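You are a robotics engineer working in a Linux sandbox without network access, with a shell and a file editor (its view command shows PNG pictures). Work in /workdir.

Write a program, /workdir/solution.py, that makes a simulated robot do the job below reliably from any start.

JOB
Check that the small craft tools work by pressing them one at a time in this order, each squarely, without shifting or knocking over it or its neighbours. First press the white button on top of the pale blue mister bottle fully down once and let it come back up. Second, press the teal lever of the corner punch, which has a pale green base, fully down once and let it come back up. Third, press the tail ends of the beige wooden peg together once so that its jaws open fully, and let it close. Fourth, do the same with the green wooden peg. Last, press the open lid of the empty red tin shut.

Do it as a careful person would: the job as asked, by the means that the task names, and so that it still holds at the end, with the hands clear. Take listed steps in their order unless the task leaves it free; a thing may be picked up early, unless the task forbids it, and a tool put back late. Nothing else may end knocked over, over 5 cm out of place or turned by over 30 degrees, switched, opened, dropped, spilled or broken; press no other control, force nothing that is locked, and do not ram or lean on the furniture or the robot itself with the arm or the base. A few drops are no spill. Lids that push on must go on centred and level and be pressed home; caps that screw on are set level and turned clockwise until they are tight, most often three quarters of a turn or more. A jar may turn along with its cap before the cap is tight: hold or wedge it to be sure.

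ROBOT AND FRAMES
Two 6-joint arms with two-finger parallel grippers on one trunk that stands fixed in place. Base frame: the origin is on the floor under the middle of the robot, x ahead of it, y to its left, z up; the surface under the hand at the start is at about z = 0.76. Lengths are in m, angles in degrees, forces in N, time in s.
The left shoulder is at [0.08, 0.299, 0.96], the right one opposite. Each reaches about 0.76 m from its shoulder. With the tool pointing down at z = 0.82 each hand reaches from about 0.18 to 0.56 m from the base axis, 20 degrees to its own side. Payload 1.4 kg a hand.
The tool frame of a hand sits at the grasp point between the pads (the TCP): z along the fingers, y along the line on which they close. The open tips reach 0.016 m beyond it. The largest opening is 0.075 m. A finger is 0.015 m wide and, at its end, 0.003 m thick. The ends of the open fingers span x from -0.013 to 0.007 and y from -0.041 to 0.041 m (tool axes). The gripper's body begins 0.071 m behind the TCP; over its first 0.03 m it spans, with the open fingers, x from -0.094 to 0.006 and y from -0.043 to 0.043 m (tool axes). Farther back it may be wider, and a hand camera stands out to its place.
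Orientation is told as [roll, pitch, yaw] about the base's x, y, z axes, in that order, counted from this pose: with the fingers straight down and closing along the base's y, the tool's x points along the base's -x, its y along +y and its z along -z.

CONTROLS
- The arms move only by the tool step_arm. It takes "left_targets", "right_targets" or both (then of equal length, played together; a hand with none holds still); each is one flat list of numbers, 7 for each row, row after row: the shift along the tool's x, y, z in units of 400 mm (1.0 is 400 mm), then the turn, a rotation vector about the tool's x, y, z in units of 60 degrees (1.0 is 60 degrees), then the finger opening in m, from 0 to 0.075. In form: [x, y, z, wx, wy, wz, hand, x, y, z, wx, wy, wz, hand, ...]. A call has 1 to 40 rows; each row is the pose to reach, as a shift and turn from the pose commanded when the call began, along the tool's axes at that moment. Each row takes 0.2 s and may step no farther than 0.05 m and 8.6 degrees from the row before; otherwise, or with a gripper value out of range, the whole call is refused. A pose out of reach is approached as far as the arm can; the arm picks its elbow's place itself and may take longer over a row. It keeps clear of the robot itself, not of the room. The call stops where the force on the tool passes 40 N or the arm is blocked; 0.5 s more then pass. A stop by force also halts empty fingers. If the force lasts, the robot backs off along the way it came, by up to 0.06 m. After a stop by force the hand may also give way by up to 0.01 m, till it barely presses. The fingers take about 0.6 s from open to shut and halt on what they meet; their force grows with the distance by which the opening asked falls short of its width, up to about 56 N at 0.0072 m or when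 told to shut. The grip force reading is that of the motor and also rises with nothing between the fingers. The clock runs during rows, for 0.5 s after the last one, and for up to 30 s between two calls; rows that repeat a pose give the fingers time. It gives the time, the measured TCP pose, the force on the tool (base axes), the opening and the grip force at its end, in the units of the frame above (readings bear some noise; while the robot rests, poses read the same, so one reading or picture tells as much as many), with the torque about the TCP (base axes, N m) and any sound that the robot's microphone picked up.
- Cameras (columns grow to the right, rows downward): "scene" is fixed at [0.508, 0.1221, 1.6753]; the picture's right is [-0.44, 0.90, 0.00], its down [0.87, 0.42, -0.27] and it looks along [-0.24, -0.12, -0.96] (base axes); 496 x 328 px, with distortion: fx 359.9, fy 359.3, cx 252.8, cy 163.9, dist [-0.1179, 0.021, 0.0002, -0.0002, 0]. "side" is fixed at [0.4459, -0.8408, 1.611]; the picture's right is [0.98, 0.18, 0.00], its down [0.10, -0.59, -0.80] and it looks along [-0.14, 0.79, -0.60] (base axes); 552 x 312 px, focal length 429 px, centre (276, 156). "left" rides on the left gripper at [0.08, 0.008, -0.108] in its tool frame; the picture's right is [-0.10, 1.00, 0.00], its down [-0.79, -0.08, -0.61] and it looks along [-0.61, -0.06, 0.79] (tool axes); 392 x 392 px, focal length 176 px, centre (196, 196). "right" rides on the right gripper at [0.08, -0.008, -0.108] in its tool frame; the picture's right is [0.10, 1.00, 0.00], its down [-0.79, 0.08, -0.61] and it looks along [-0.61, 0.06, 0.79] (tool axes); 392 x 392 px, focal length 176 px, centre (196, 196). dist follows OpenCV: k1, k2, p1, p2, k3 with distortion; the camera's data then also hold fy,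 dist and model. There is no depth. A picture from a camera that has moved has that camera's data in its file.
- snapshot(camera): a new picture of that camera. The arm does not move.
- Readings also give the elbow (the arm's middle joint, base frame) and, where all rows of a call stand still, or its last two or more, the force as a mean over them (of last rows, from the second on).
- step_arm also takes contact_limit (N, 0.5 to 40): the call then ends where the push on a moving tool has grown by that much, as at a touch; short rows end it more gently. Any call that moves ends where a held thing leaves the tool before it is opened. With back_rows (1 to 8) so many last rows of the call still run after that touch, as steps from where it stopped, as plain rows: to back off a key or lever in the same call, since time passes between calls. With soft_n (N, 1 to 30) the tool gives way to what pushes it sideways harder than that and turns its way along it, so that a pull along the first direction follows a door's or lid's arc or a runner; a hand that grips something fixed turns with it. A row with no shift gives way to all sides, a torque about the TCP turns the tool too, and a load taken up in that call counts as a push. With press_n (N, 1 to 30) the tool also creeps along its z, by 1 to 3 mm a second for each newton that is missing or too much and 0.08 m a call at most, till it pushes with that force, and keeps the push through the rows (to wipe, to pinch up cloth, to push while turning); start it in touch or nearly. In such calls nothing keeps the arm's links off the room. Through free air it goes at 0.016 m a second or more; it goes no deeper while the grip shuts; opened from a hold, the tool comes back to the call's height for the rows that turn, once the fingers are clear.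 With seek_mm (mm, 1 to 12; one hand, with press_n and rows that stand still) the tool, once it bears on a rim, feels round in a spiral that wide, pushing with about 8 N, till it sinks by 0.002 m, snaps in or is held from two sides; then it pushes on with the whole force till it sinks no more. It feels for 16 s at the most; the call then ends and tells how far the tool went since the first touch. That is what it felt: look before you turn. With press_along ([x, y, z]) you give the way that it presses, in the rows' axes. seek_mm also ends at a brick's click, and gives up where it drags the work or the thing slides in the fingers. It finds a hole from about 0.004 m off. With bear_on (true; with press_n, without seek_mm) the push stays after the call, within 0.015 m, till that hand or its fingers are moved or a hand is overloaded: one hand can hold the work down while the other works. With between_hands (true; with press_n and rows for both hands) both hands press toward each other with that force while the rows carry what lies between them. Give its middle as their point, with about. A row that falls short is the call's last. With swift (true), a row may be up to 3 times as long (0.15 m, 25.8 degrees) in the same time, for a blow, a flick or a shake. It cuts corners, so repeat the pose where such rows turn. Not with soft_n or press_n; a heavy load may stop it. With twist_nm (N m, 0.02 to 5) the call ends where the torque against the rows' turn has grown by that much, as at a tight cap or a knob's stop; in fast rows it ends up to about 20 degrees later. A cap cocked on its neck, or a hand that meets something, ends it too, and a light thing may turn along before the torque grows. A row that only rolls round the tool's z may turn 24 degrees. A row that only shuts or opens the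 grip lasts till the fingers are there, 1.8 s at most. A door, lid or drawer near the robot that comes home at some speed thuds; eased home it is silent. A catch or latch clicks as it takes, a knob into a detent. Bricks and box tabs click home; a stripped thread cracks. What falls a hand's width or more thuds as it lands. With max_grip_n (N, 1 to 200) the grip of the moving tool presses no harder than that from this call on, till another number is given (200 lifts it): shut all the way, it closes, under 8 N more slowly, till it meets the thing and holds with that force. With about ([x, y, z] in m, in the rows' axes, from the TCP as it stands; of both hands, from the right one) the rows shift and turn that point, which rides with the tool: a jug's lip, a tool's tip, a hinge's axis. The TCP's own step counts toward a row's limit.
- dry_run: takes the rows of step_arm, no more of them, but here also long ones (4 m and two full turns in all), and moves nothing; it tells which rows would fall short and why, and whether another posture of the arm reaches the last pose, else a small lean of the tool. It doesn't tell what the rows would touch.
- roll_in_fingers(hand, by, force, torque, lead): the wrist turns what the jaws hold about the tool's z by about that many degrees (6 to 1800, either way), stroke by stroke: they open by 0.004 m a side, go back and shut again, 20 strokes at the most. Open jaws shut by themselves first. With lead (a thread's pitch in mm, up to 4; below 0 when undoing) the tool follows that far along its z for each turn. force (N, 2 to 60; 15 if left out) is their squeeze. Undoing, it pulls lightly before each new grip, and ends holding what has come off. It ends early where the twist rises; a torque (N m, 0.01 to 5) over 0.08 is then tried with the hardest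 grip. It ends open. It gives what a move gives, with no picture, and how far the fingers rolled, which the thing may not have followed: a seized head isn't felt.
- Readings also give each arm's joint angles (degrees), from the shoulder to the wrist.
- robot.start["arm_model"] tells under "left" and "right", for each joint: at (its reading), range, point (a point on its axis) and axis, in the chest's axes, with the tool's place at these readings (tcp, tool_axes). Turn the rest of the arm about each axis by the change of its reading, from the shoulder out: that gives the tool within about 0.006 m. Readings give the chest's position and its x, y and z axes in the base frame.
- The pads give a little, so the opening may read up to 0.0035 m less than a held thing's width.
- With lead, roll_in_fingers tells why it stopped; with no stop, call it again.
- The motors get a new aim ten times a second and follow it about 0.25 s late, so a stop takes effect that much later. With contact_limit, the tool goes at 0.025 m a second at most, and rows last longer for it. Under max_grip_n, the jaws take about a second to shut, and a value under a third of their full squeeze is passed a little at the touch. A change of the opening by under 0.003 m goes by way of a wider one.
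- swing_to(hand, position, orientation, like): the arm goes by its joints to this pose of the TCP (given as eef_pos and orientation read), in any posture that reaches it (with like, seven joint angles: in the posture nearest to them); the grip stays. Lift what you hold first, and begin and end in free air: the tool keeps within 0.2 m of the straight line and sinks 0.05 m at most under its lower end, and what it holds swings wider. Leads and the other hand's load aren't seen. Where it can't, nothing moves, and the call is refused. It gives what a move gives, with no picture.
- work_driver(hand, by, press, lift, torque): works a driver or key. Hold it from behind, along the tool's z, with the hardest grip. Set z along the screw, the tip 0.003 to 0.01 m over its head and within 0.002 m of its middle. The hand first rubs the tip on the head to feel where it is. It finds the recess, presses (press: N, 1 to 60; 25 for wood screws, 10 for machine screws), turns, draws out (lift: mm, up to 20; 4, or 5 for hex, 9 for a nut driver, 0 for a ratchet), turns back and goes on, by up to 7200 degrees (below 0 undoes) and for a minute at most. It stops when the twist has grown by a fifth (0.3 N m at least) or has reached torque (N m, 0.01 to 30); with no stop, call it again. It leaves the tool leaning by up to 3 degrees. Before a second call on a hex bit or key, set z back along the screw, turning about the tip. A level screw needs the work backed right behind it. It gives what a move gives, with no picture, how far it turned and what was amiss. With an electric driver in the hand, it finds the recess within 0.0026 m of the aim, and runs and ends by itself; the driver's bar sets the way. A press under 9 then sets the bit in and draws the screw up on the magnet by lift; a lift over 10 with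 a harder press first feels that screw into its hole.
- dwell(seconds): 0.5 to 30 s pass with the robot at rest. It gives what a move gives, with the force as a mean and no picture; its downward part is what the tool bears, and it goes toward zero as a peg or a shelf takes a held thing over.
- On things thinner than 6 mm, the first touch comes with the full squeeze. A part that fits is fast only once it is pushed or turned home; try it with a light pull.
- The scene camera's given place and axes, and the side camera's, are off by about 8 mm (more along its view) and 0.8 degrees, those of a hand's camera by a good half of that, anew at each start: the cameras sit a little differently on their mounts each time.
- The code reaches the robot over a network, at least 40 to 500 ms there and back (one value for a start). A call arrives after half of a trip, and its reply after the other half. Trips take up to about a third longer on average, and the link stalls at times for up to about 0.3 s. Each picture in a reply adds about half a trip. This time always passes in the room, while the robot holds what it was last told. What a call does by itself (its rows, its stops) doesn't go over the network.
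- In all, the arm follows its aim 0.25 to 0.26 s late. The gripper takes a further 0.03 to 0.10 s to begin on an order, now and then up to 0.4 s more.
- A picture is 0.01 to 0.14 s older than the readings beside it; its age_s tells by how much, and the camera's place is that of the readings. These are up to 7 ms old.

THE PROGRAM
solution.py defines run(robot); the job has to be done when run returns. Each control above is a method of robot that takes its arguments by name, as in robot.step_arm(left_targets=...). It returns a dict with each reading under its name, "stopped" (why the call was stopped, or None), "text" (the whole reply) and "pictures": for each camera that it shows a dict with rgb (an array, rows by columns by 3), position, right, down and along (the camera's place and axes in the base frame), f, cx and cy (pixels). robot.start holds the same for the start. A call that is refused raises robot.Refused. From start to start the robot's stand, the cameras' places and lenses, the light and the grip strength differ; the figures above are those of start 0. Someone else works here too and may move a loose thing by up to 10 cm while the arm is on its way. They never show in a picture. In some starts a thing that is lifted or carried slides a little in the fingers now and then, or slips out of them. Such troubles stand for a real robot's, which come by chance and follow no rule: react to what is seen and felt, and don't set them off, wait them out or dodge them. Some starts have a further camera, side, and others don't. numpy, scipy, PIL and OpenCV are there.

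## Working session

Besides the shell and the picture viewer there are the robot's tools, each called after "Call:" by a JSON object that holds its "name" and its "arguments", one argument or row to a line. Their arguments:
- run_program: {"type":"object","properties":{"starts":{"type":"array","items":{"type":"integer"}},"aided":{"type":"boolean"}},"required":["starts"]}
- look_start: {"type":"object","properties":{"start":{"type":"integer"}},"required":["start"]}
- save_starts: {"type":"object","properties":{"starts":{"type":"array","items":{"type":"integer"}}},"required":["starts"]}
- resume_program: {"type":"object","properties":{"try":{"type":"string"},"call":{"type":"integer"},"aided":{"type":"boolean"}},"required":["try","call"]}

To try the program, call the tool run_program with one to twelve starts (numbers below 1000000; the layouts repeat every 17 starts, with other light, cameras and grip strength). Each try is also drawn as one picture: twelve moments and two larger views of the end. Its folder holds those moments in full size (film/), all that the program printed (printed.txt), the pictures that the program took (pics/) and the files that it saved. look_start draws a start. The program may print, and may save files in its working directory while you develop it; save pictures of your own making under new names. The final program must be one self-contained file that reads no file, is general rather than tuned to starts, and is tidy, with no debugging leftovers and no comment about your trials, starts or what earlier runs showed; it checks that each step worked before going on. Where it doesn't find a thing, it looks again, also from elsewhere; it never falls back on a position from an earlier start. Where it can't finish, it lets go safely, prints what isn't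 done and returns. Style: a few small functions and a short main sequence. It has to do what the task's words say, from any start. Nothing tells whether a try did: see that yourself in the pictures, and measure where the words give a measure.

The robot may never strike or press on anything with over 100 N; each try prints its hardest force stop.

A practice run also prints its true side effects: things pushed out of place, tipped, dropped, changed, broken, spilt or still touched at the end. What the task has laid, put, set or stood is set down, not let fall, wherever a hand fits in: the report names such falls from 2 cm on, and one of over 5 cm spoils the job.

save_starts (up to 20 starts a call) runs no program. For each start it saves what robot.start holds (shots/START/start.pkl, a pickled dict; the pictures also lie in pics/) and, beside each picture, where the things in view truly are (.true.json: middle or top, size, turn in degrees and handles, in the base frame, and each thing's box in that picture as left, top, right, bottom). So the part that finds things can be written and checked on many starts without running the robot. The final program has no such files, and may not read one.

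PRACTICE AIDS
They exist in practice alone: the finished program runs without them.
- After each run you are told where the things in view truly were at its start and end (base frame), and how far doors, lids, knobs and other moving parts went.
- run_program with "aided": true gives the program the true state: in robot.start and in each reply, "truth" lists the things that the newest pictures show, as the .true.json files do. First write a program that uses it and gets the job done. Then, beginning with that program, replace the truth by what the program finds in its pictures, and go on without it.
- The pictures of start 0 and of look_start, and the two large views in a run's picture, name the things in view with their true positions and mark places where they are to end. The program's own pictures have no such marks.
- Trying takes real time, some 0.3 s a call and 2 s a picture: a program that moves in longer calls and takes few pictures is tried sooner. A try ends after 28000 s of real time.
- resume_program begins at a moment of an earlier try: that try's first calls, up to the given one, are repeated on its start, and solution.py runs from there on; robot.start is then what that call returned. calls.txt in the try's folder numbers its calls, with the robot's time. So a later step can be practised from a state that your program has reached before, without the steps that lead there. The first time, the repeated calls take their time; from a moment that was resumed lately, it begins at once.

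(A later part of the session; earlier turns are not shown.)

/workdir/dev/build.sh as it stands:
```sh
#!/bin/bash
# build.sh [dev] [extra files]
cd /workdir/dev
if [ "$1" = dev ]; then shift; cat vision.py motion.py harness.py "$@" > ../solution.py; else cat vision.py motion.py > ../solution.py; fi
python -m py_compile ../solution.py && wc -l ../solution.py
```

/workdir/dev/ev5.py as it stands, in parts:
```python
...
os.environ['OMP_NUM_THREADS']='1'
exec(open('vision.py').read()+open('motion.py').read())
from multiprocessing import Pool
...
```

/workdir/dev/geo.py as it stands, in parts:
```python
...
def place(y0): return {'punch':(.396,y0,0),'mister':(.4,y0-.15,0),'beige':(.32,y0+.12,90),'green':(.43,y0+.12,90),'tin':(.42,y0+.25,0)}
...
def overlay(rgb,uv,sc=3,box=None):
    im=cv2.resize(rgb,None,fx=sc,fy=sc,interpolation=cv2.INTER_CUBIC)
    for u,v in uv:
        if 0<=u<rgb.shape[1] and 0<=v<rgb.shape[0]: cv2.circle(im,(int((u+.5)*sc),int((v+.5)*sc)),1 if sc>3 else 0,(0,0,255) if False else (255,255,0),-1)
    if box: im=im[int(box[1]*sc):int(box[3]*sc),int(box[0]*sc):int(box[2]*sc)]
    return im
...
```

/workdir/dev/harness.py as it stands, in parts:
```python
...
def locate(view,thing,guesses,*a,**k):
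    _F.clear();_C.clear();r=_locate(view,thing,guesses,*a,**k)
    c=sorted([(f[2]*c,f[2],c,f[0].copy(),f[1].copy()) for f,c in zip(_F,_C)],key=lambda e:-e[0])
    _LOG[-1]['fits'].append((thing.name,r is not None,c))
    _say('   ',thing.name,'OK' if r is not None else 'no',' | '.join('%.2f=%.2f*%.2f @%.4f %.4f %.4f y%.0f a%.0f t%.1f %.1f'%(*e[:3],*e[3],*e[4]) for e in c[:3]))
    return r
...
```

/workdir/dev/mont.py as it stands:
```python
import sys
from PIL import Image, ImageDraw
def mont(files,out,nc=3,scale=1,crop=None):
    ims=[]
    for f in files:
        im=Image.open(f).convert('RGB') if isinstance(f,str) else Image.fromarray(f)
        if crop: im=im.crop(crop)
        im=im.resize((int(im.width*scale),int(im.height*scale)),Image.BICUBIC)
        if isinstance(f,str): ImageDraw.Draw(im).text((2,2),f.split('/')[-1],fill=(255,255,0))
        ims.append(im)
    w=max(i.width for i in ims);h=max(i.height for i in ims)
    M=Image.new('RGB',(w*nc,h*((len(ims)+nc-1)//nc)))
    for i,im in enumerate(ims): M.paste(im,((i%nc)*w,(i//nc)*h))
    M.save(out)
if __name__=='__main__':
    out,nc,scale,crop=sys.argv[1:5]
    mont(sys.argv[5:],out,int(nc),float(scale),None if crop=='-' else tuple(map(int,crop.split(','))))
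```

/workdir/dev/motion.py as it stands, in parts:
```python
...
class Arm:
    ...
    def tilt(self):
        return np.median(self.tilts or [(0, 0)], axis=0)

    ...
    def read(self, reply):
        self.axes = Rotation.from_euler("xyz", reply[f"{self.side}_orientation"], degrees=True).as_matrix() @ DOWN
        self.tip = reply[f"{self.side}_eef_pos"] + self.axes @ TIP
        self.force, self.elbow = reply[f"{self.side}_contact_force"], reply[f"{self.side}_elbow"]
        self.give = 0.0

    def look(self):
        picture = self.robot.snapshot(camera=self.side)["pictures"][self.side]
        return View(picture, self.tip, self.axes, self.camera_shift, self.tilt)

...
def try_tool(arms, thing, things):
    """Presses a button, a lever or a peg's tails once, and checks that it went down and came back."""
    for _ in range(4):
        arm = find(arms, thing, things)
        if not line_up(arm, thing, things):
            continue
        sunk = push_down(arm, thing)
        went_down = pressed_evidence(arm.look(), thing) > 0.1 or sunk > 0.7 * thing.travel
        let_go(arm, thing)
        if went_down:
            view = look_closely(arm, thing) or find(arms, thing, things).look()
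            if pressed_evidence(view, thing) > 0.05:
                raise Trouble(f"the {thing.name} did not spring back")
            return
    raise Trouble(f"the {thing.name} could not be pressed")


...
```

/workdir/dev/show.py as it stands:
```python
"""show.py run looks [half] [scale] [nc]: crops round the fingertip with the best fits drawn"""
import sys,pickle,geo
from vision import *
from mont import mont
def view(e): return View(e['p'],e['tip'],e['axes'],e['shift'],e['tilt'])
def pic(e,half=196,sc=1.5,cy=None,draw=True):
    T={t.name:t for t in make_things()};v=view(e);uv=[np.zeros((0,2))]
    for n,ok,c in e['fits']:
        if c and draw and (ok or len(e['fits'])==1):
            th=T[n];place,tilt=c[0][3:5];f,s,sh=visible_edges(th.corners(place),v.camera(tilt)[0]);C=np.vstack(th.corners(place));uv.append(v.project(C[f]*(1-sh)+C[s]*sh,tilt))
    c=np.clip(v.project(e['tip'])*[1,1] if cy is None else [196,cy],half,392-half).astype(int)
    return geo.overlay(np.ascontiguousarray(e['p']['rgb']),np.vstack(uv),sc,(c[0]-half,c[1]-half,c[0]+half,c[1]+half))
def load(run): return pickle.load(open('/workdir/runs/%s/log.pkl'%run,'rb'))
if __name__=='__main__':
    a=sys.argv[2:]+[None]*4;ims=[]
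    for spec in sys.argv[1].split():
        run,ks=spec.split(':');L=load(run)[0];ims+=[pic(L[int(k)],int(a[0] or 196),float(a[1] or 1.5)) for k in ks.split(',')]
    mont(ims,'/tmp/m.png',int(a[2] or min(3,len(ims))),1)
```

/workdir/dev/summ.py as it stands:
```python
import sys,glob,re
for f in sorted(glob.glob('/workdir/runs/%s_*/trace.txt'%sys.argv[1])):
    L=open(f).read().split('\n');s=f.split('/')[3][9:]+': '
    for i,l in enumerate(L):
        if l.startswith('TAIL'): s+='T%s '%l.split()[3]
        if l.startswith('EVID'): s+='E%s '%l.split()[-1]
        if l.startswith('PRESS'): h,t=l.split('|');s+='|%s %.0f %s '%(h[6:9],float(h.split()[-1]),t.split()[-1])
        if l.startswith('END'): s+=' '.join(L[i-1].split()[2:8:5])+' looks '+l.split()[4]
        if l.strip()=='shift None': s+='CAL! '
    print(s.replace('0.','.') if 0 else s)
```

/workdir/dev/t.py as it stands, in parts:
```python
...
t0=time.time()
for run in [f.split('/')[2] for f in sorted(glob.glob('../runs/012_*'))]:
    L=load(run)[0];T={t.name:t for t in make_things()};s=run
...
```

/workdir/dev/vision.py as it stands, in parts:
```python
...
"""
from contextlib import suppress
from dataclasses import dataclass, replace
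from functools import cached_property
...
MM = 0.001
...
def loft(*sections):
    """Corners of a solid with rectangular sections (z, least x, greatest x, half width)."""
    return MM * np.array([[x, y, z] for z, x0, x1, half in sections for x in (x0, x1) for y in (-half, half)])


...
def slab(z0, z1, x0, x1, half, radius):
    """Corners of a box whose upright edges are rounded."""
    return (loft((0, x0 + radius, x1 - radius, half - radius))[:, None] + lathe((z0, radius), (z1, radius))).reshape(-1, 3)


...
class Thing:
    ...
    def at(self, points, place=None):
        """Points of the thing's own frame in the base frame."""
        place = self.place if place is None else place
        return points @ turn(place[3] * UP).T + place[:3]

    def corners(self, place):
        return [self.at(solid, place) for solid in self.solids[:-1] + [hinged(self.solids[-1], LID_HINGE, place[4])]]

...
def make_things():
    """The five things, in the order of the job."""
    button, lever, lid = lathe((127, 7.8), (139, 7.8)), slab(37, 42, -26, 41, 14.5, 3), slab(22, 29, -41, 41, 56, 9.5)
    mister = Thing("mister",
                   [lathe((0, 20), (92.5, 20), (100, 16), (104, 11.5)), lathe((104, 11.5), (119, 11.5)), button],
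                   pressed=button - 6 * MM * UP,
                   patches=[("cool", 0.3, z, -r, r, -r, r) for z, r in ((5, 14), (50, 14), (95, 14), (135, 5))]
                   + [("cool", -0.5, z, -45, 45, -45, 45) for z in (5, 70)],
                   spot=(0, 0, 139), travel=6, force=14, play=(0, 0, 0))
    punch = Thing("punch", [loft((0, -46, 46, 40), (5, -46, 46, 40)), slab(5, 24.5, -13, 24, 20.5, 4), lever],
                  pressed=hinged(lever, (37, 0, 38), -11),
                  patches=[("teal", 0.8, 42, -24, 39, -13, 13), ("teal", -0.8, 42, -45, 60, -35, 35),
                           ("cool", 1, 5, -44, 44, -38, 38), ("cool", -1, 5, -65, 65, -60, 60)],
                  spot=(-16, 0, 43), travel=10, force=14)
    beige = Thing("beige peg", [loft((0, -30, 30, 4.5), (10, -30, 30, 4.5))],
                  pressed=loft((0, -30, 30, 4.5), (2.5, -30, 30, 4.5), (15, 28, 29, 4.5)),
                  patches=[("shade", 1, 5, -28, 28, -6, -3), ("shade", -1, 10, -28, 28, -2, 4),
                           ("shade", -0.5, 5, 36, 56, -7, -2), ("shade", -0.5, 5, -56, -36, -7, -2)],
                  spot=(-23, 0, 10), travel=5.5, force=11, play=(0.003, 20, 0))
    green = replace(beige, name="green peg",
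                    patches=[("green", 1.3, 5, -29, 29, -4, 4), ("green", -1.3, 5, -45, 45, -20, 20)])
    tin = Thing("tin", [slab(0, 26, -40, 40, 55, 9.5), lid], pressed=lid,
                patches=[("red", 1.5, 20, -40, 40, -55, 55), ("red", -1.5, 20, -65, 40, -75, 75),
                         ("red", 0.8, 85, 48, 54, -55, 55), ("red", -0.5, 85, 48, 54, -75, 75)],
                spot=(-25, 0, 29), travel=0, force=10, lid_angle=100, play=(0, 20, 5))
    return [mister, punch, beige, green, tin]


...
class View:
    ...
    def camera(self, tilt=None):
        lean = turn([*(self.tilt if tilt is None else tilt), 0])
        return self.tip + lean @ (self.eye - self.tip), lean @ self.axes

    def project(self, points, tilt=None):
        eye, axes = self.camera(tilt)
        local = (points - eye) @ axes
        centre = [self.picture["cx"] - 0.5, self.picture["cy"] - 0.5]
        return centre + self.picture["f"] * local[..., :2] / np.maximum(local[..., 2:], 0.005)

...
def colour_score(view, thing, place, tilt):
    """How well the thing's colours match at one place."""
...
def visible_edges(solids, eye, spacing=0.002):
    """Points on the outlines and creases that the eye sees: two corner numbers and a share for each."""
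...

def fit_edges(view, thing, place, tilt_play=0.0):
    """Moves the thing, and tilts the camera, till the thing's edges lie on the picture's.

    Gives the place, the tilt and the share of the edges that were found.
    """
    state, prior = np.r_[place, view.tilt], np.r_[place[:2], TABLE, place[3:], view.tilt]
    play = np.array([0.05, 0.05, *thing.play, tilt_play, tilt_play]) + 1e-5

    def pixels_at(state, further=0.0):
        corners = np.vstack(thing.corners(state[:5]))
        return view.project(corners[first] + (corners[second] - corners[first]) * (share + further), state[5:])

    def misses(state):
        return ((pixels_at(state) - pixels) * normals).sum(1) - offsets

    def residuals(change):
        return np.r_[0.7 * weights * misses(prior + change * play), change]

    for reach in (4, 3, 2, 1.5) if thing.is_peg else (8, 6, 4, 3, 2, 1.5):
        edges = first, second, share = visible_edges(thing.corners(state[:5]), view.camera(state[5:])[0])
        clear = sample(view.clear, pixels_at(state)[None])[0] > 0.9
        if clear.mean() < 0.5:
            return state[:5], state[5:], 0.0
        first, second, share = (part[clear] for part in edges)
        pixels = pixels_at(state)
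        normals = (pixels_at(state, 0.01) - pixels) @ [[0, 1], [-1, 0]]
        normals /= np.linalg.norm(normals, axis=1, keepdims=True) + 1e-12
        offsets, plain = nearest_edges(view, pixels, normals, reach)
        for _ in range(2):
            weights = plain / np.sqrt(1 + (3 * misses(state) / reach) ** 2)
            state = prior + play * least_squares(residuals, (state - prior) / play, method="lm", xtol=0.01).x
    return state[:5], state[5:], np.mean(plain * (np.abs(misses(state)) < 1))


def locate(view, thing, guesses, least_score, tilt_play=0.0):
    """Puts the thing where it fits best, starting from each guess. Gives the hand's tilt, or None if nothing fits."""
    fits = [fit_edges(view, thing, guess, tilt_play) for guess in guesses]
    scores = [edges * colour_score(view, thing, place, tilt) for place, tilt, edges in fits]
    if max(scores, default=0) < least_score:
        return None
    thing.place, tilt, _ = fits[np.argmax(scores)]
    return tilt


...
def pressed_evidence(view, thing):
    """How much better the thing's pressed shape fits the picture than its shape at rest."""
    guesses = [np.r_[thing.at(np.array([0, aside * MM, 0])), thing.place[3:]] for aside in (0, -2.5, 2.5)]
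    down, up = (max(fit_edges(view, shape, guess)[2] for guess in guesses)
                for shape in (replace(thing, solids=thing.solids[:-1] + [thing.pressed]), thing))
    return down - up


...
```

View /tmp/m.png

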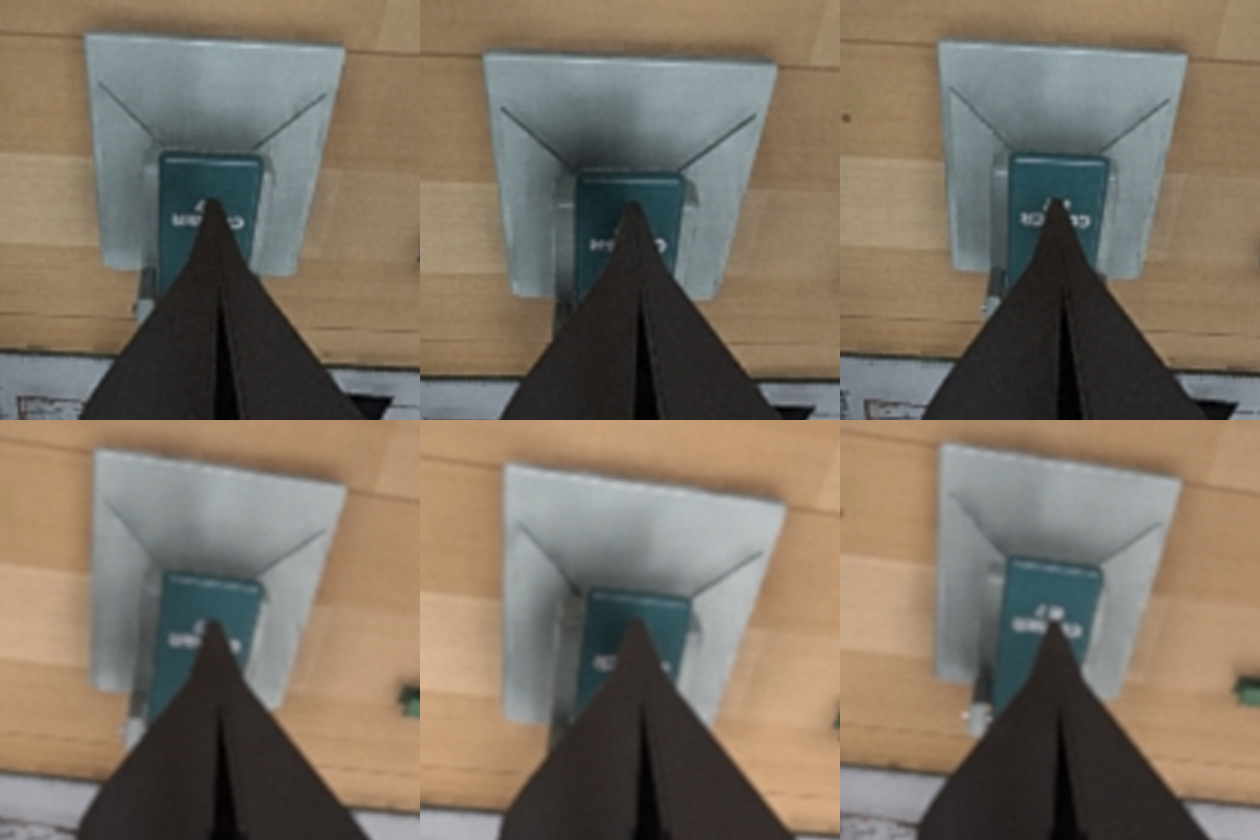

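```bash
cd /workdir/dev; cp vision.py vision_v2.py; cp motion.py motion_v2.py; python - <<'E'
s=open('vision.py').read()
s=s.replace('''[loft((0, -46, 46, 40), (5, -46, 46, 40)), slab(5, 24.5, -13, 24, 20.5, 4), lever]''','''[loft((0, -46, 46, 40), (5, -46, 46, 40)), lever]''')
open('vision.py','w').write(s)
E
cat > t2.py <<'E'
from show import *
import glob,time,vision,inspect
src=inspect.getsource(vision.fit_edges).replace("return state[:5], state[5:], np.mean(plain * (np.abs(misses(state)) < 1))","f=plain * (np.abs(misses(state)) < 1);m=first>=sum(map(len,thing.solids[:-1]));return state[:5], state[5:], f.mean(), f[m].mean()").replace("state[5:], 0.0","state[5:], 0.0, 0.0").replace('def fit_edges','def fit2')
exec(src)
def pe2(view, thing):
    guesses = [np.r_[thing.at(np.array([0, aside * MM, 0])), thing.place[3:]] for aside in (0, -2.5, 2.5)]
    down, up = (max(fit2(view, shape, guess)[2:] for guess in guesses)
                for shape in (replace(thing, solids=thing.solids[:-1] + [thing.pressed]), thing))
    return '%5.2f(%.2f-%.2f)'%(down[1]-up[1],down[1],up[1])
for run in [f.split('/')[2] for f in sorted(glob.glob('../runs/012_*'))]:
    L=load(run)[0];T={t.name:t for t in make_things()}
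    for k,e in enumerate(L):
        if e['by'].startswith('press') and len(L[k-1]['fits'])==1:
            n,ok,c=L[k-1]['fits'][0];pl=c[0][3];th=T[n]
            th.place,_,sup=fit_edges(view(L[k-1]),th,np.r_[pl[:2],.76,pl[2]%180 if th.is_peg else pl[2],0])
            print(run[9:],n[:3],'(%.2f) '%(sup)+' '.join(pe2(view(ee),th) for ee in (e,L[k-1],L[k+1])))
E
python t2.py
```

```text
107 mis (0.80)  0.32(0.88-0.56) -0.43(0.31-0.74) -0.54(0.24-0.78)
107 pun (0.92)  0.10(0.84-0.73) -0.35(0.63-0.97) -0.49(0.49-0.98)
107 bei (0.79)  0.15(0.87-0.72) -0.28(0.52-0.80) -0.32(0.52-0.83)
107 gre (0.99)  0.20(0.97-0.77) -0.22(0.78-1.00) -0.22(0.78-1.00)
200 mis (0.79)  0.42(0.88-0.46) -0.11(0.47-0.58) -0.24(0.45-0.69)
200 pun (0.78)  0.52(0.93-0.41) -0.35(0.52-0.87) -0.22(0.65-0.87)
200 bei (0.73)  0.31(0.81-0.50) -0.24(0.51-0.75) -0.24(0.54-0.78)
200 gre (1.00)  0.16(0.98-0.82) -0.19(0.81-1.00) -0.19(0.79-0.97)
205 mis (0.67)  0.35(0.88-0.53) -0.14(0.31-0.45) -0.22(0.21-0.43)
205 pun (0.79)  0.41(0.93-0.52) -0.42(0.52-0.94) -0.33(0.55-0.88)
205 bei (0.78)  0.21(0.87-0.66) -0.18(0.59-0.78) -0.21(0.66-0.87)
205 gre (1.00)  0.35(1.00-0.65) -0.26(0.73-1.00) -0.17(0.83-1.00)
```

```bash
cd /workdir/dev; python - <<'E'
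s=open('vision.py').read()
s=s.replace('''from contextlib import suppress
''','''from collections import namedtuple
from contextlib import suppress
''')
s=s.replace('''def fit_edges(view, thing, place, tilt_play=0.0):
    """Moves the thing, and tilts the camera, till the thing's edges lie on the picture's.

    Gives the place, the tilt and the share of the edges that were found.
    """
''','''# The shares of all edges and of the moving part's edges that were found, the thing's place, the hand's tilt.
Fit = namedtuple("Fit", "found found_moving place tilt")


def fit_edges(view, thing, place, tilt_play=0.0):
    """Moves the thing, and tilts the camera, till the thing's edges lie on the picture's."""
''')
s=s.replace('''            return state[:5], state[5:], 0.0
''','''            return Fit(0.0, 0.0, state[:5], state[5:])
''')
s=s.replace('''    return state[:5], state[5:], np.mean(plain * (np.abs(misses(state)) < 1))
''','''    found = plain * (np.abs(misses(state)) < 1)
    moving = first >= sum(map(len, thing.solids[:-1]))
    return Fit(found.mean(), found[moving].sum() / max(1, moving.sum()), state[:5], state[5:])
''')
s=s.replace('''    scores = [edges * colour_score(view, thing, place, tilt) for place, tilt, edges in fits]
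    if max(scores, default=0) < least_score:
        return None
    thing.place, tilt, _ = fits[np.argmax(scores)]
    return tilt
''','''    scores = [fit.found * colour_score(view, thing, fit.place, fit.tilt) for fit in fits]
    if max(scores, default=0) < least_score:
        return None
    best = fits[np.argmax(scores)]
    thing.place = best.place
    return best.tilt
''')
s=s.replace('''    """How much better the thing's pressed shape fits the picture than its shape at rest."""
    guesses = [np.r_[thing.at(np.array([0, aside * MM, 0])), thing.place[3:]] for aside in (0, -2.5, 2.5)]
    down, up = (max(fit_edges(view, shape, guess)[2] for guess in guesses)
                for shape in (replace(thing, solids=thing.solids[:-1] + [thing.pressed]), thing))
    return down - up
''','''    """How much better the thing's moving part fits the picture when it is down than when it is up."""
    guesses = [np.r_[thing.at(np.array([0, aside * MM, 0])), thing.place[3:]] for aside in (0, -2.5, 2.5)]
    down, up = (max((fit_edges(view, shape, guess) for guess in guesses), key=lambda fit: fit.found)
                for shape in (replace(thing, solids=thing.solids[:-1] + [thing.pressed]), thing))
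    return down.found_moving - up.found_moving
''')
open('vision.py','w').write(s)
s=open('motion.py').read()
s=s.replace("pressed_evidence(arm.look(), thing) > 0.1 or","pressed_evidence(arm.look(), thing) > 0 or").replace("if pressed_evidence(view, thing) > 0.05:","if pressed_evidence(view, thing) > 0.12:")
open('motion.py','w').write(s)
s=open('harness.py').read()
s=s.replace("(f[2]*c,f[2],c,f[0].copy(),f[1].copy())","(f.found*c,f.found,c,f.place.copy(),f.tilt.copy())")
open('harness.py','w').write(s)
E
./build.sh dev
```

```text
665 ../solution.py
```

Call:
{"name": "run_program", "arguments": {
  "starts": [300,301,302,303]
}}

```text
start 300: the program ran to its end; ended at 349 s after 273 calls; force stops 0; side effects: none; picture: runs/013_start300/film.png
truly, at the start (base frame, m): mister button middle [0.4, -0.2, 0.893], slid to -0.0 (shut 0.0, open 0.006); corner punch lever middle [0.404, -0.05, 0.799], turned to -0.0 degrees (shut 0.0, open 11.0); beige clip jaw middle [0.32, 0.075, 0.768], turned to -0.0 degrees (shut 0.0, open 12.0); green clip jaw middle [0.43, 0.075, 0.768], turned to -0.0 degrees (shut 0.0, open 12.0); clip tin lid middle [0.471, 0.2, 0.829], turned to 100.0 degrees (shut 0.0, open 115.0); beige wooden clip middle [0.32, 0.07, 0.762], turned -90.0 degrees; water mister middle [0.4, -0.2, 0.82], turned -90.0 degrees; clip tin middle [0.42, 0.2, 0.773], turned -90.0 degrees; corner punch middle [0.396, -0.05, 0.781], turned -90.0 degrees; green wooden clip middle [0.43, 0.07, 0.762], turned -90.0 degrees; long copper strip middle [0.624, 0.188, 0.765], turned 100.0 degrees; copper spacer panel middle [0.587, -0.005, 0.766], turned -93.0 degrees; black card panel middle [0.587, -0.003, 0.765], turned -94.0 degrees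; copper art deco frame middle [0.596, -0.104, 0.765], turned -95.0 degrees
truly, at the end (base frame, m): mister button middle [0.399, -0.2, 0.893], slid to -0.0 (shut 0.0, open 0.006); corner punch lever middle [0.404, -0.05, 0.799], turned to -0.0 degrees (shut 0.0, open 11.0); beige clip jaw middle [0.321, 0.072, 0.768], turned to -0.0 degrees (shut 0.0, open 12.0); green clip jaw middle [0.43, 0.072, 0.768], turned to -0.0 degrees (shut 0.0, open 12.0); clip tin lid middle [0.419, 0.2, 0.788], turned to -0.0 degrees (shut 0.0, open 115.0); water mister middle [0.399, -0.2, 0.82], turned -90.0 degrees; clip tin middle [0.419, 0.2, 0.773], turned -90.0 degrees; cream card base middle [0.575, -0.555, 0.76], turned -88.0 degrees; white background panel middle [0.615, -0.4, 0.76], turned -92.0 degrees; beige wooden clip middle [0.321, 0.068, 0.762], turned -90.0 degrees; ruler middle [0.515, 0.72, 0.761], turned -89.0 degrees
truly, parts that move: mister button slides from 0 (shut) to 6 (open) mm: -0 at the start, -0 to 6 on the way, -0 at the end; corner punch lever turns from 0 (shut) to 11 (open) degrees: -0 at the start, -0 to 11 on the way, -0 at the end; beige clip jaw turns from 0 (shut) to 12 (open) degrees: -0 at the start, -0 to 11.5 on the way, -0 at the end; green clip jaw turns from 0 (shut) to 12 (open) degrees: -0 at the start, -0 to 11.5 on the way, -0 at the end; clip tin lid turns from 0 (shut) to 115 (open) degrees: 100 at the start, -0 to 100 on the way, -0 at the end

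start 301: the program ran to its end; ended at 369 s after 285 calls; force stops 0; side effects: none; picture: runs/013_start301/film.png
truly, at the start (base frame, m): mister button middle [0.4, -0.25, 0.893], slid to -0.0 (shut 0.0, open 0.006); corner punch lever middle [0.404, -0.1, 0.799], turned to -0.0 degrees (shut 0.0, open 11.0); beige clip jaw middle [0.32, 0.025, 0.768], turned to -0.0 degrees (shut 0.0, open 12.0); green clip jaw middle [0.43, 0.025, 0.768], turned to -0.0 degrees (shut 0.0, open 12.0); clip tin lid middle [0.471, 0.15, 0.829], turned to 100.0 degrees (shut 0.0, open 115.0); water mister middle [0.4, -0.25, 0.82], turned -90.0 degrees; corner punch middle [0.396, -0.1, 0.781], turned -90.0 degrees; clip tin middle [0.42, 0.15, 0.773], turned -90.0 degrees; beige wooden clip middle [0.32, 0.02, 0.762], turned -90.0 degrees; green wooden clip middle [0.43, 0.02, 0.762], turned -90.0 degrees; copper spacer panel middle [0.587, -0.055, 0.766], turned -93.0 degrees; black card panel middle [0.587, -0.053, 0.765], turned -94.0 degrees; copper art deco frame middle [0.596, -0.154, 0.765], turned -95.0 degrees; glass craft mat middle [0.691, -0.053, 0.762], turned -90.0 degrees
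truly, at the end (base frame, m): mister button middle [0.4, -0.25, 0.893], slid to -0.0 (shut 0.0, open 0.006); corner punch lever middle [0.404, -0.1, 0.799], turned to -0.0 degrees (shut 0.0, open 11.0); beige clip jaw middle [0.32, 0.024, 0.768], turned to -0.0 degrees (shut 0.0, open 12.0); green clip jaw middle [0.429, 0.027, 0.768], turned to -0.0 degrees (shut 0.0, open 12.0); clip tin lid middle [0.419, 0.15, 0.788], turned to -0.0 degrees (shut 0.0, open 115.0); water mister middle [0.4, -0.25, 0.82], turned -90.0 degrees; ruler middle [0.515, 0.67, 0.761], turned -89.0 degrees; clip tin middle [0.419, 0.15, 0.773], turned -90.0 degrees; cream card base middle [0.575, -0.605, 0.76], turned -88.0 degrees; white background panel middle [0.615, -0.45, 0.76], turned -92.0 degrees; corner punch middle [0.396, -0.1, 0.781], turned -90.0 degrees
truly, parts that move: mister button slides from 0 (shut) to 6 (open) mm: -0 at the start, -0 to 6 on the way, -0 at the end; corner punch lever turns from 0 (shut) to 11 (open) degrees: -0 at the start, -0 to 11 on the way, -0 at the end; beige clip jaw turns from 0 (shut) to 12 (open) degrees: -0 at the start, -0 to 11.5 on the way, -0 at the end; green clip jaw turns from 0 (shut) to 12 (open) degrees: -0 at the start, -0 to 11.5 on the way, -0 at the end; clip tin lid turns from 0 (shut) to 115 (open) degrees: 100 at the start, -0 to 100 on the way, -0 at the end

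start 302: the program ran to its end; ended at 370 s after 273 calls; force stops 0; side effects: none; picture: runs/013_start302/film.png
truly, at the start (base frame, m): mister button middle [0.4, -0.2, 0.893], slid to -0.0 (shut 0.0, open 0.006); corner punch lever middle [0.404, -0.05, 0.799], turned to -0.0 degrees (shut 0.0, open 11.0); beige clip jaw middle [0.32, 0.075, 0.768], turned to -0.0 degrees (shut 0.0, open 12.0); green clip jaw middle [0.43, 0.075, 0.768], turned to -0.0 degrees (shut 0.0, open 12.0); clip tin lid middle [0.471, 0.2, 0.829], turned to 100.0 degrees (shut 0.0, open 115.0); clip tin middle [0.42, 0.2, 0.773], turned -90.0 degrees; beige wooden clip middle [0.32, 0.07, 0.762], turned -90.0 degrees; green wooden clip middle [0.43, 0.07, 0.762], turned -90.0 degrees; water mister middle [0.4, -0.2, 0.82], turned -90.0 degrees; corner punch middle [0.396, -0.05, 0.781], turned -90.0 degrees; long copper strip middle [0.624, 0.188, 0.765], turned 100.0 degrees; cream card base middle [0.575, -0.555, 0.76], turned -88.0 degrees; white background panel middle [0.615, -0.4, 0.76], turned -92.0 degrees; black card panel middle [0.587, -0.003, 0.765], turned -94.0 degrees; copper spacer panel middle [0.587, -0.005, 0.766], turned -93.0 degrees
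truly, at the end (base frame, m): mister button middle [0.4, -0.2, 0.893], slid to -0.0 (shut 0.0, open 0.006); corner punch lever middle [0.404, -0.05, 0.799], turned to -0.0 degrees (shut 0.0, open 11.0); beige clip jaw middle [0.32, 0.074, 0.768], turned to -0.0 degrees (shut 0.0, open 12.0); green clip jaw middle [0.432, 0.074, 0.768], turned to -0.0 degrees (shut 0.0, open 12.0); clip tin lid middle [0.419, 0.2, 0.788], turned to -0.0 degrees (shut 0.0, open 115.0); water mister middle [0.4, -0.2, 0.82], turned -90.0 degrees; clip tin middle [0.42, 0.2, 0.773], turned -90.0 degrees; cream card base middle [0.575, -0.555, 0.76], turned -88.0 degrees; white background panel middle [0.615, -0.4, 0.76], turned -92.0 degrees; beige wooden clip middle [0.32, 0.07, 0.762], turned -90.0 degrees; ruler middle [0.515, 0.72, 0.761], turned -89.0 degrees
truly, parts that move: mister button slides from 0 (shut) to 6 (open) mm: -0 at the start, -0 to 6 on the way, -0 at the end; corner punch lever turns from 0 (shut) to 11 (open) degrees: -0 at the start, -0 to 11 on the way, -0 at the end; beige clip jaw turns from 0 (shut) to 12 (open) degrees: -0 at the start, -0 to 11.5 on the way, -0 at the end; green clip jaw turns from 0 (shut) to 12 (open) degrees: -0 at the start, -0 to 11.5 on the way, -0 at the end; clip tin lid turns from 0 (shut) to 115 (open) degrees: 100 at the start, -0 to 100 on the way, -0 at the end

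start 303: the program ran to its end; ended at 88 s after 54 calls; force stops 0; side effects: none; picture: runs/013_start303/film.png
truly, at the start (base frame, m): mister button middle [0.4, -0.2, 0.893], slid to -0.0 (shut 0.0, open 0.006); corner punch lever middle [0.404, -0.05, 0.799], turned to -0.0 degrees (shut 0.0, open 11.0); beige clip jaw middle [0.32, 0.075, 0.768], turned to -0.0 degrees (shut 0.0, open 12.0); green clip jaw middle [0.43, 0.075, 0.768], turned to -0.0 degrees (shut 0.0, open 12.0); clip tin lid middle [0.471, 0.2, 0.829], turned to 100.0 degrees (shut 0.0, open 115.0); water mister middle [0.4, -0.2, 0.82], turned -90.0 degrees; corner punch middle [0.396, -0.05, 0.781], turned -90.0 degrees; beige wooden clip middle [0.32, 0.07, 0.762], turned -90.0 degrees; clip tin middle [0.42, 0.2, 0.773], turned -90.0 degrees; green wooden clip middle [0.43, 0.07, 0.762], turned -90.0 degrees; copper spacer panel middle [0.587, -0.005, 0.766], turned -93.0 degrees; copper art deco frame middle [0.596, -0.104, 0.765], turned -95.0 degrees; black card panel middle [0.587, -0.003, 0.765], turned -94.0 degrees; long copper strip middle [0.624, 0.188, 0.765], turned 100.0 degrees; short copper strip middle [0.63, 0.213, 0.766], turned 68.0 degrees
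truly, at the end (base frame, m): mister button middle [0.399, -0.2, 0.893], slid to -0.0 (shut 0.0, open 0.006); corner punch lever middle [0.404, -0.05, 0.799], turned to -0.0 degrees (shut 0.0, open 11.0); beige clip jaw middle [0.32, 0.075, 0.768], turned to -0.0 degrees (shut 0.0, open 12.0); green clip jaw middle [0.43, 0.075, 0.768], turned to -0.0 degrees (shut 0.0, open 12.0); clip tin lid middle [0.471, 0.2, 0.829], turned to 100.0 degrees (shut 0.0, open 115.0); water mister middle [0.399, -0.2, 0.82], turned -90.0 degrees; clip tin middle [0.42, 0.2, 0.773], turned -90.0 degrees; cream card base middle [0.575, -0.555, 0.76], turned -88.0 degrees; white background panel middle [0.615, -0.4, 0.76], turned -92.0 degrees; ruler middle [0.515, 0.72, 0.761], turned -89.0 degrees; beige wooden clip middle [0.32, 0.07, 0.762], turned -90.0 degrees
truly, parts that move: mister button slides from 0 (shut) to 6 (open) mm: -0 at the start, -0 to 6 on the way, -0 at the end; corner punch lever turns from 0 (shut) to 11 (open) degrees: -0 at the start, -0 to -0 on the way, -0 at the end; beige clip jaw turns from 0 (shut) to 12 (open) degrees: -0 at the start, -0 to -0 on the way, -0 at the end; green clip jaw turns from 0 (shut) to 12 (open) degrees: -0 at the start, -0 to -0 on the way, -0 at the end; clip tin lid turns from 0 (shut) to 115 (open) degrees: 100 at the start, 100 to 100 on the way, 100 at the end
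Not done: mister, punch, beige peg, green peg, tin (the mister did not spring back).
```

```bash
cd /workdir/dev; python summ.py 013; cat ../runs/013_start303/trace.txt | cut -c1-260 | tail -22
```

```text
300: |mis 7 -7.7/18 E0.26 E-0.43 |pun 10 -10.6/16 E0.42 E-0.27 T-0.71 |bei 7 -6.5/14 E0.24 E-0.12 T-0.74 |gre 7 -6.8/12 E0.16 E-0.17 |tin 1 -1.1/12 0.57=0.77*0.75 a0 looks 27
301: |mis 7 -7.6/16 E0.28 E-0.49 |pun 9 -10.7/16 E0.46 E-0.31 T-0.84 |bei 7 -5.1/12 E0.26 E-0.23 T-0.91 |gre 6 -5.9/12 E0.35 E-0.18 |tin 1 -0.4/11 0.52=0.72*0.72 a1 looks 26
302: |mis 7 -7.3/16 E0.33 E-0.40 |pun 11 -10.6/15 E0.49 E-0.17 T-0.74 |bei 7 -7.1/15 E0.29 E-0.17 T-0.53 |gre 5 -6.9/14 E0.34 E-0.28 |tin 1 -1.2/12 0.57=0.76*0.75 a-2 looks 27
303: |mis 8 -6.4/15 E-0.13 E0.21 0.21 looks 7
look 0 calibrate<run right [ 0.2481 -0.45    0.9394] ori [-0.2  0.   0. ] tilt [0. 0.]
   shift [-1.7  1.9  6.8]
look 1 calibrate<run left [0.2466 0.449  0.9403] ori [-0.1  0.2  0.3] tilt [0. 0.]
   shift [5.9 1.5 0.8]
look 2 survey<find right [ 0.359  -0.1795  0.9407] ori [  0.4 -10.1  -0.2] tilt [0. 0.]
    mister OK 0.51=0.73*0.69 @0.4049 -0.1911 0.7600 y0 a-0 t-3.4 2.9 | 0.15=0.29*0.52 @0.5055 0.0252 0.7600 y-0 a0 t0.9 0.3 | 0.13=0.29*0.44 @0.5695 0.0290 0.7600 y-0 a-0 t0.9 -0.2
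    punch OK 0.62=0.83*0.75 @0.4070 -0.0365 0.7600 y-3 a-0 t-2.8 3.6 | 0.44=0.63*0.70 @0.4240 -0.0364 0.7600 y-183 a0 t-2.7 2.9 | 0.26=0.52*0.51 @0.4030 -0.0159 0.7600 y-93 a-0 t1.1 4.0
    green peg OK 0.95=0.98*0.97 @0.4478 0.0866 0.7594 y-93 a-0 t-3.1 3.3 | 0.95=0.98*0.97 @0.4477 0.0866 0.7594 y87 a0 t-3.1 3.3 | 0.12=0.50*0.24 @0.4265 -0.0302 0.7601 y-183 a0 t-3.1 3.3
    tin no 0.22=0.47*0.47 @0.4485 0.1968 0.7600 y-39 a101 t-3.1 3.3 | 0.08=0.23*0.36 @0.5210 0.1254 0.7600 y139 a103 t-3.1 3.3 | 0.07=0.24*0.29 @0.5014 0.1127 0.7600 y133 a98 t-3.1 3.3
    beige peg no 0.26=0.81*0.32 @0.3346 0.0861 0.7601 y-93 a-0 t-3.1 3.3 | 0.08=0.27*0.31 @0.3213 0.0693 0.7600 y75 a-0 t-3.1 3.3 | 0.08=0.30*0.26 @0.3470 0.0801 0.7600 y-83 a0 t-3.1 3.3
look 3 look_closely<line_up right [ 0.404  -0.1899  0.9225] ori [ 3.1 -4.  -0.4] tilt [-3.1  3.3]
    mister OK 0.59=0.68*0.86 @0.4029 -0.1942 0.7600 y0 a-0 t-3.1 3.3 | 0.58=0.68*0.85 @0.4046 -0.1939 0.7600 y0 a-0 t-3.1 3.3 | 0.15=0.27*0.55 @0.4237 -0.1998 0.7600 y0 a0 t-3.1 3.3
look 4 look_closely<line_up right [ 0.4029 -0.1942  0.9111] ori [ 3.  -3.7 -0.1] tilt [-3.1  3.3]
    mister OK 0.58=0.73*0.79 @0.4025 -0.1944 0.7600 y0 a-0 t-3.1 3.3 | 0.50=0.66*0.75 @0.4037 -0.1942 0.7600 y0 a-0 t-3.1 3.3 | 0.09=0.27*0.34 @0.4256 -0.1999 0.7600 y0 a0 t-3.1 3.3
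PRESS mister 7.700480664338443 | 10.5/1 7.1/2 5.7/1 2.8/2 1.3/1 1.2/5 0.0/5 -0.5/6 -1.2/8 -1.6/9 -2.9/9 -4.0/10 -4.8/11 -5.0/12 -5.9/13 -6.1/13 -6.2/14 -6.4/15
   xy 1,0 -0,-0 0,-0 -0,-0 0,-0 0,-0 -0,0 0,-0 -0,0 -0,-0 -0,-0 -0,-0 -0,-0 -1,-0 -1,0 -1,0 -1,-0 -1,0
look 5 try_tool<run right [ 0.4016 -0.1942  0.8926] ori [ 4.4 -6.3 -0.1] tilt [-3.1  3.3]
EVID mister -0.13
look 6 look_closely<try_tool right [ 0.4008 -0.1942  0.9224] ori [ 3.4 -2.2  0.1] tilt [-3.1  3.3]
    mister OK 0.60=0.70*0.86 @0.4020 -0.1940 0.7600 y0 a-0 t-3.1 3.3 | 0.59=0.69*0.86 @0.4031 -0.1939 0.7600 y0 a-0 t-3.1 3.3
EVID mister 0.21
END cpu 6 looks 7 moves 42
```

```bash
cd /workdir/dev; cat > t3.py <<'E'
from show import *
def drawfit(e,th,fit,half=45,sc=4.5):
    v=view(e);f,s,sh=visible_edges(th.corners(fit.place),v.camera(fit.tilt)[0]);C=np.vstack(th.corners(fit.place));uv=v.project(C[f]*(1-sh)+C[s]*sh,fit.tilt)
    c=np.clip(v.project(th.at(MM*np.array([0,0,105.]),fit.place)),half,392-half).astype(int)
    return geo.overlay(np.ascontiguousarray(e['p']['rgb']),uv,sc,(c[0]-half,c[1]-half,c[0]+half,c[1]+half))
L=load('013_start303')[0];th=make_things()[0];ims=[]
for shape in (th,replace(th,solids=th.solids[:-1]+[th.pressed])):
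  for k in (4,5,6):
    pl=L[4]['fits'][0][2][0][3]
    fit=fit_edges(view(L[k]),shape,pl);print(k,fit[:2],fit.place.round(4));ims.append(drawfit(L[k],shape,fit))
mont(ims,'/tmp/m.png',3,1)
E
python t3.py
```

```text
4 (np.float32(0.72561544), np.float64(0.6363293085342798)) [ 0.4  -0.19  0.76  0.   -0.  ]
5 (np.float32(0.6691275), np.float64(0.47608667261460247)) [ 0.4  -0.19  0.76  0.   -0.  ]
6 (np.float32(0.6872735), np.float64(0.5579830646514893)) [ 0.4  -0.19  0.76  0.   -0.  ]
4 (np.float32(0.7518541), np.float64(0.7135109901428223)) [ 0.4  -0.19  0.76  0.   -0.  ]
5 (np.float32(0.6179189), np.float64(0.5242173121525691)) [ 0.4  -0.19  0.76  0.   -0.  ]
6 (np.float32(0.7239288), np.float64(0.7483821496730898)) [ 0.4  -0.19  0.76  0.   -0.  ]
```

View /tmp/m.png

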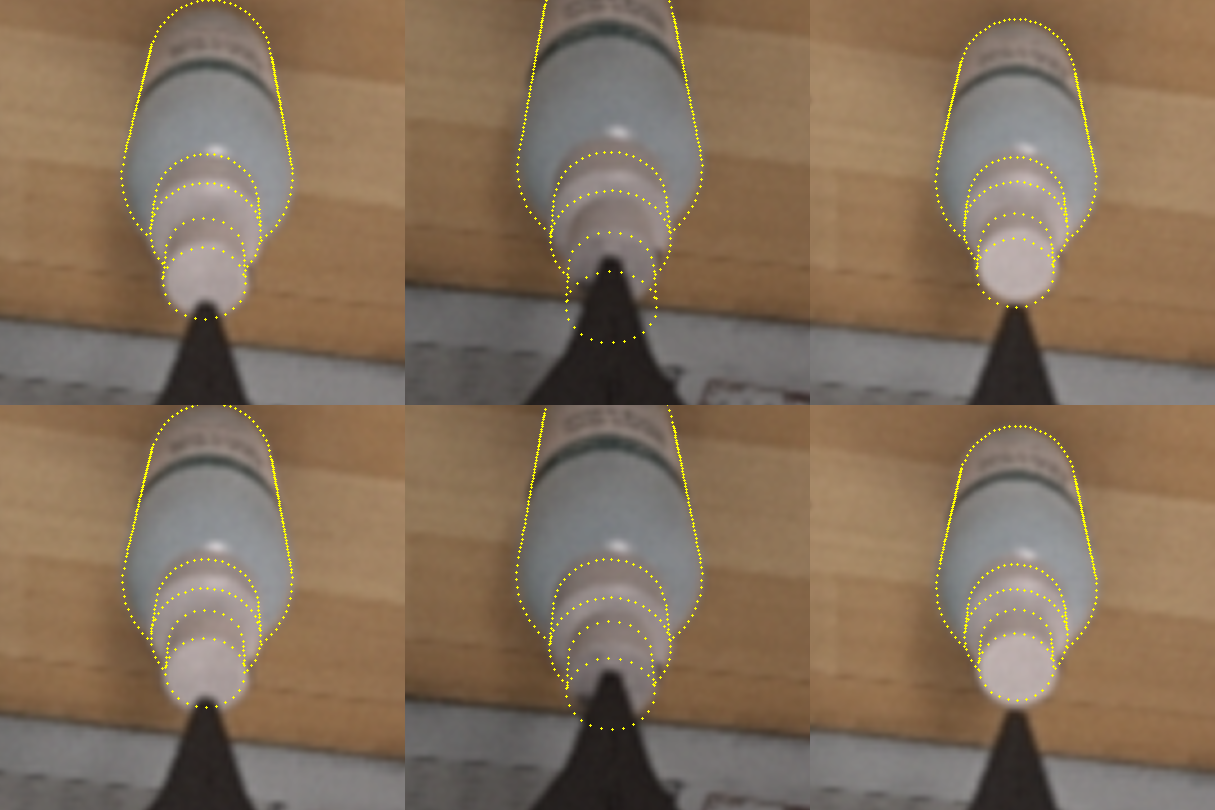

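```bash
cd /workdir/dev; cat > t2.py <<'E'
from show import *
import glob,time,sys
def pe(view, thing, tp, zp):
    thing=replace(thing,play=(zp,)+thing.play[1:])
    guesses = [np.r_[thing.at(np.array([0, aside * MM, 0])), thing.place[3:]] for aside in (0, -2.5, 2.5)]
    down, up = (max((fit_edges(view, shape, guess,tp) for guess in guesses), key=lambda fit: fit.found)
                for shape in (replace(thing, solids=thing.solids[:-1] + [thing.pressed]), thing))
    return down.found_moving - up.found_moving
for run in [f.split('/')[2] for f in sorted(glob.glob('../runs/01[23]_*'))]:
    L=load(run)[0];T={t.name:t for t in make_things()}
    for k,e in enumerate(L):
        if e['by'].startswith(('press','try_tool')) and len(L[k-1]['fits'])==1:
            n,ok,c=L[k-1]['fits'][0];pl=c[0][3];th=T[n]
            if n[:3] not in sys.argv[1]: continue
            th.place=pl if len(pl)==5 else fit_edges(view(L[k-1]),th,np.r_[pl[:2],.76,pl[2],0]).place
            if th.is_peg: th.place[3]%=180
            print(run[9:],n[:3],' | '.join(' '.join('%5.2f'%pe(view(ee),th,tp,zp) for ee in (e,L[k-1],L[k+1])) for tp,zp in ((0,th.play[0]),(0,.003),(1,.003),(2,0.003))))
E
python t2.py mis; python t2.py pun
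```

```text
107 mis  0.32 -0.43 -0.54 |  0.32 -0.46 -0.54 |  0.32 -0.43 -0.10 |  0.30 -0.48 -0.06
200 mis  0.42 -0.11 -0.24 |  0.42 -0.20 -0.33 |  0.28 -0.36 -0.40 |  0.30 -0.40 -0.40
205 mis  0.35 -0.14 -0.22 |  0.38 -0.15 -0.18 |  0.48 -0.43 -0.52 |  0.53 -0.41 -0.52
300 mis  0.26 -0.42 -0.47 |  0.36 -0.45 -0.46 |  0.28 -0.42 -0.48 |  0.28 -0.40 -0.52
301 mis  0.28 -0.38 -0.46 |  0.31 -0.36 -0.47 |  0.31 -0.37 -0.51 |  0.27 -0.37 -0.49
302 mis  0.33 -0.34 -0.38 |  0.30 -0.31 -0.44 |  0.43 -0.44 -0.47 |  0.39 -0.43 -0.48
303 mis -0.13  0.01  0.18 |  0.12  0.01  0.20 |  0.20 -0.36 -0.21 |  0.17 -0.34 -0.48
107 pun  0.10 -0.35 -0.49 |  0.21 -0.36 -0.49 |  0.14 -0.47 -0.64 |  0.08 -0.58 -0.64
200 pun  0.52 -0.35 -0.22 |  0.24 -0.22 -0.25 |  0.38 -0.50 -0.44 |  0.24 -0.40 -0.49
205 pun  0.41 -0.42 -0.33 |  0.63 -0.28 -0.26 |  0.35 -0.55 -0.46 |  0.34 -0.41 -0.51
300 pun  0.42 -0.26 -0.25 |  0.36 -0.29 -0.30 |  0.23 -0.35 -0.34 |  0.25 -0.36 -0.13
301 pun  0.46 -0.21 -0.29 |  0.38 -0.16 -0.34 |  0.29 -0.39 -0.35 |  0.36 -0.44 -0.21
302 pun  0.49 -0.32 -0.17 |  0.49 -0.31 -0.22 |  0.46 -0.43 -0.38 |  0.41 -0.31 -0.40
```

```bash
cd /workdir/dev; python t2.py bei,gre; cat ev5.py; ls ../shots | tr '\n' ' '; python - <<'E'
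import pickle
s=pickle.load(open('/workdir/shots/3/start.pkl','rb'));print(s.keys(), s['pictures'].keys())
E
```

```text
107 bei  0.18 -0.29 -0.30 |  0.18 -0.29 -0.30 |  0.19 -0.27 -0.28 |  0.21 -0.29 -0.27
107 gre  0.20 -0.22 -0.22 |  0.20 -0.22 -0.22 |  0.24 -0.20 -0.22 |  0.22 -0.22 -0.20
200 bei  0.29 -0.23 -0.23 |  0.29 -0.23 -0.23 |  0.30 -0.24 -0.24 |  0.31 -0.25 -0.22
200 gre  0.18 -0.19 -0.19 |  0.18 -0.19 -0.19 |  0.18 -0.19 -0.18 |  0.19 -0.20 -0.19
205 bei  0.23 -0.19 -0.20 |  0.23 -0.19 -0.20 |  0.21 -0.19 -0.19 |  0.23 -0.21 -0.16
205 gre  0.34 -0.32 -0.16 |  0.34 -0.32 -0.16 |  0.33 -0.29 -0.17 |  0.34 -0.29 -0.16
300 bei  0.22 -0.17 -0.20 |  0.22 -0.17 -0.20 |  0.23 -0.17 -0.20 |  0.33 -0.15 -0.19
300 gre  0.14 -0.22 -0.16 |  0.14 -0.22 -0.16 |  0.13 -0.28 -0.17 |  0.16 -0.27 -0.17
301 bei  0.23 -0.22 -0.24 |  0.23 -0.22 -0.24 |  0.24 -0.25 -0.22 |  0.27 -0.22 -0.16
301 gre  0.35 -0.38 -0.17 |  0.35 -0.38 -0.17 |  0.38 -0.36 -0.18 |  0.39 -0.32 -0.19
302 bei  0.30 -0.24 -0.14 |  0.30 -0.24 -0.14 |  0.29 -0.23 -0.15 |  0.30 -0.23 -0.15
302 gre  0.32 -0.29 -0.30 |  0.32 -0.29 -0.30 |  0.32 -0.28 -0.28 |  0.33 -0.27 -0.30
"""replays every survey picture of the given runs; true / false scores"""
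import sys,glob,pickle,os
os.environ['OMP_NUM_THREADS']='1'
exec(open('vision.py').read()+open('motion.py').read())
from multiprocessing import Pool
import geo
cv2.setNumThreads(1)
F=[];C=[];OUT=[];_f,_c,_l=fit_edges,colour_score,locate
def fit_edges(*a):
    F.append(_f(*a));return F[-1]
def colour_score(*a):
    C.append(_c(*a));return C[-1]
def locate(v,th,*a,**k):
    F.clear();C.clear();r=_l(v,th,*a,**k);OUT.append((th.name,r is not None,[(f[2]*c,f[2],c,f[0].copy(),f[1]) for f,c in zip(F,C)]));return r
class Fake(Arm):
    def __init__(s): s.tilts=[]
    def look(s): return View(s.e['p'],s.e['tip'],s.e['axes'],s.e['shift'],s.tilt)
def one(f):
    L=pickle.load(open(f,'rb'))[0];A=dict(left=Fake(),right=Fake());T=make_things();R=[]
    y0=round(([c for n,ok,c in L[2]['fits'] if n=='mister'][0][0][3][1]+.15)/.05)*.05;PL=geo.place(y0)
    for k,e in enumerate(L):
        if e['by'].endswith('shut_tin') and k>=len(L)-1 or (e['by']=='look_closely<shut_tin' and '010_' in f): break
        if not e['by'].startswith('survey'): continue
        a=A[e['side']];a.e=e;OUT.clear();survey(a,T)
        for n,ok,c in OUT:
            pl=PL[n.split()[0]];per=180 if 'peg' in n else 360
            good=lambda q:np.linalg.norm(q[3][:2]-pl[:2])<.02+.12*np.linalg.norm(e['tip'][:2]-pl[:2]) and abs((q[3][3]-pl[2]+per/2)%per-per/2)<12
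            R.append((n,f.split('/')[2]+':%d'%k,np.linalg.norm(e['tip'][:2]-pl[:2])<.095,ok,max([q[:3] for q in c if good(q)],default=(0,0,0)),max([(*q[:3],*q[3][[0,1,3]]) for q in c if not good(q)],default=(0,)*6)))
    return R
if __name__=='__main__':
    R=sum(Pool(2).map(one,[f for a in sys.argv[1:] for f in sorted(glob.glob('../runs/%s*/log.pkl'%a))],1),[])
    for th in make_things():
        r=[x for x in R if x[0]==th.name];near=sorted([x for x in r if x[2]],key=lambda x:x[4][0]-x[5][0]);wrong=sorted([x for x in r if x[5][0]>x[4][0]],key=lambda x:-x[5][0])
        print('%-9s near n=%d true min %.2f med %.2f (edges min %.2f col min %.2f) least margin %.2f %s; seen %d/%d, wrongly %d'%(th.name,len(near),min(x[4][0] for x in near),np.median([x[4][0] for x in near]),min(x[4][1] for x in near),min(x[4][2] for x in near),near[0][4][0]-near[0][5][0],near[0][1],sum(x[3] for x in r),len(r),sum(x[3] for x in wrong)))
        for x in wrong[:2]: print('      false',x[1],'%.2f=%.2f*%.2f @%.2f %.2f %.0f'%x[5],'true %.2f'%x[4][0])
0 1 10 100 101 102 103 104 105 106 107 108 109 11 110 111 112 113 114 115 116 117 118 119 12 13 14 15 16 2 3 4 5 6 7 8 9 dict_keys(['stopped', 'text', 'time_s', 'left_eef_pos', 'left_orientation', 'left_contact_force', 'left_wrist_torque', 'left_width', 'left_grip_force', 'left_joint angles', 'left_elbow', 'right_eef_pos', 'right_orientation', 'right_contact_force', 'right_wrist_torque', 'right_width', 'right_grip_force', 'right_joint angles', 'right_elbow', 'chest position', 'chest axes', 'pictures', 'arm_model']) dict_keys(['scene', 'right', 'left', 'side'])
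```

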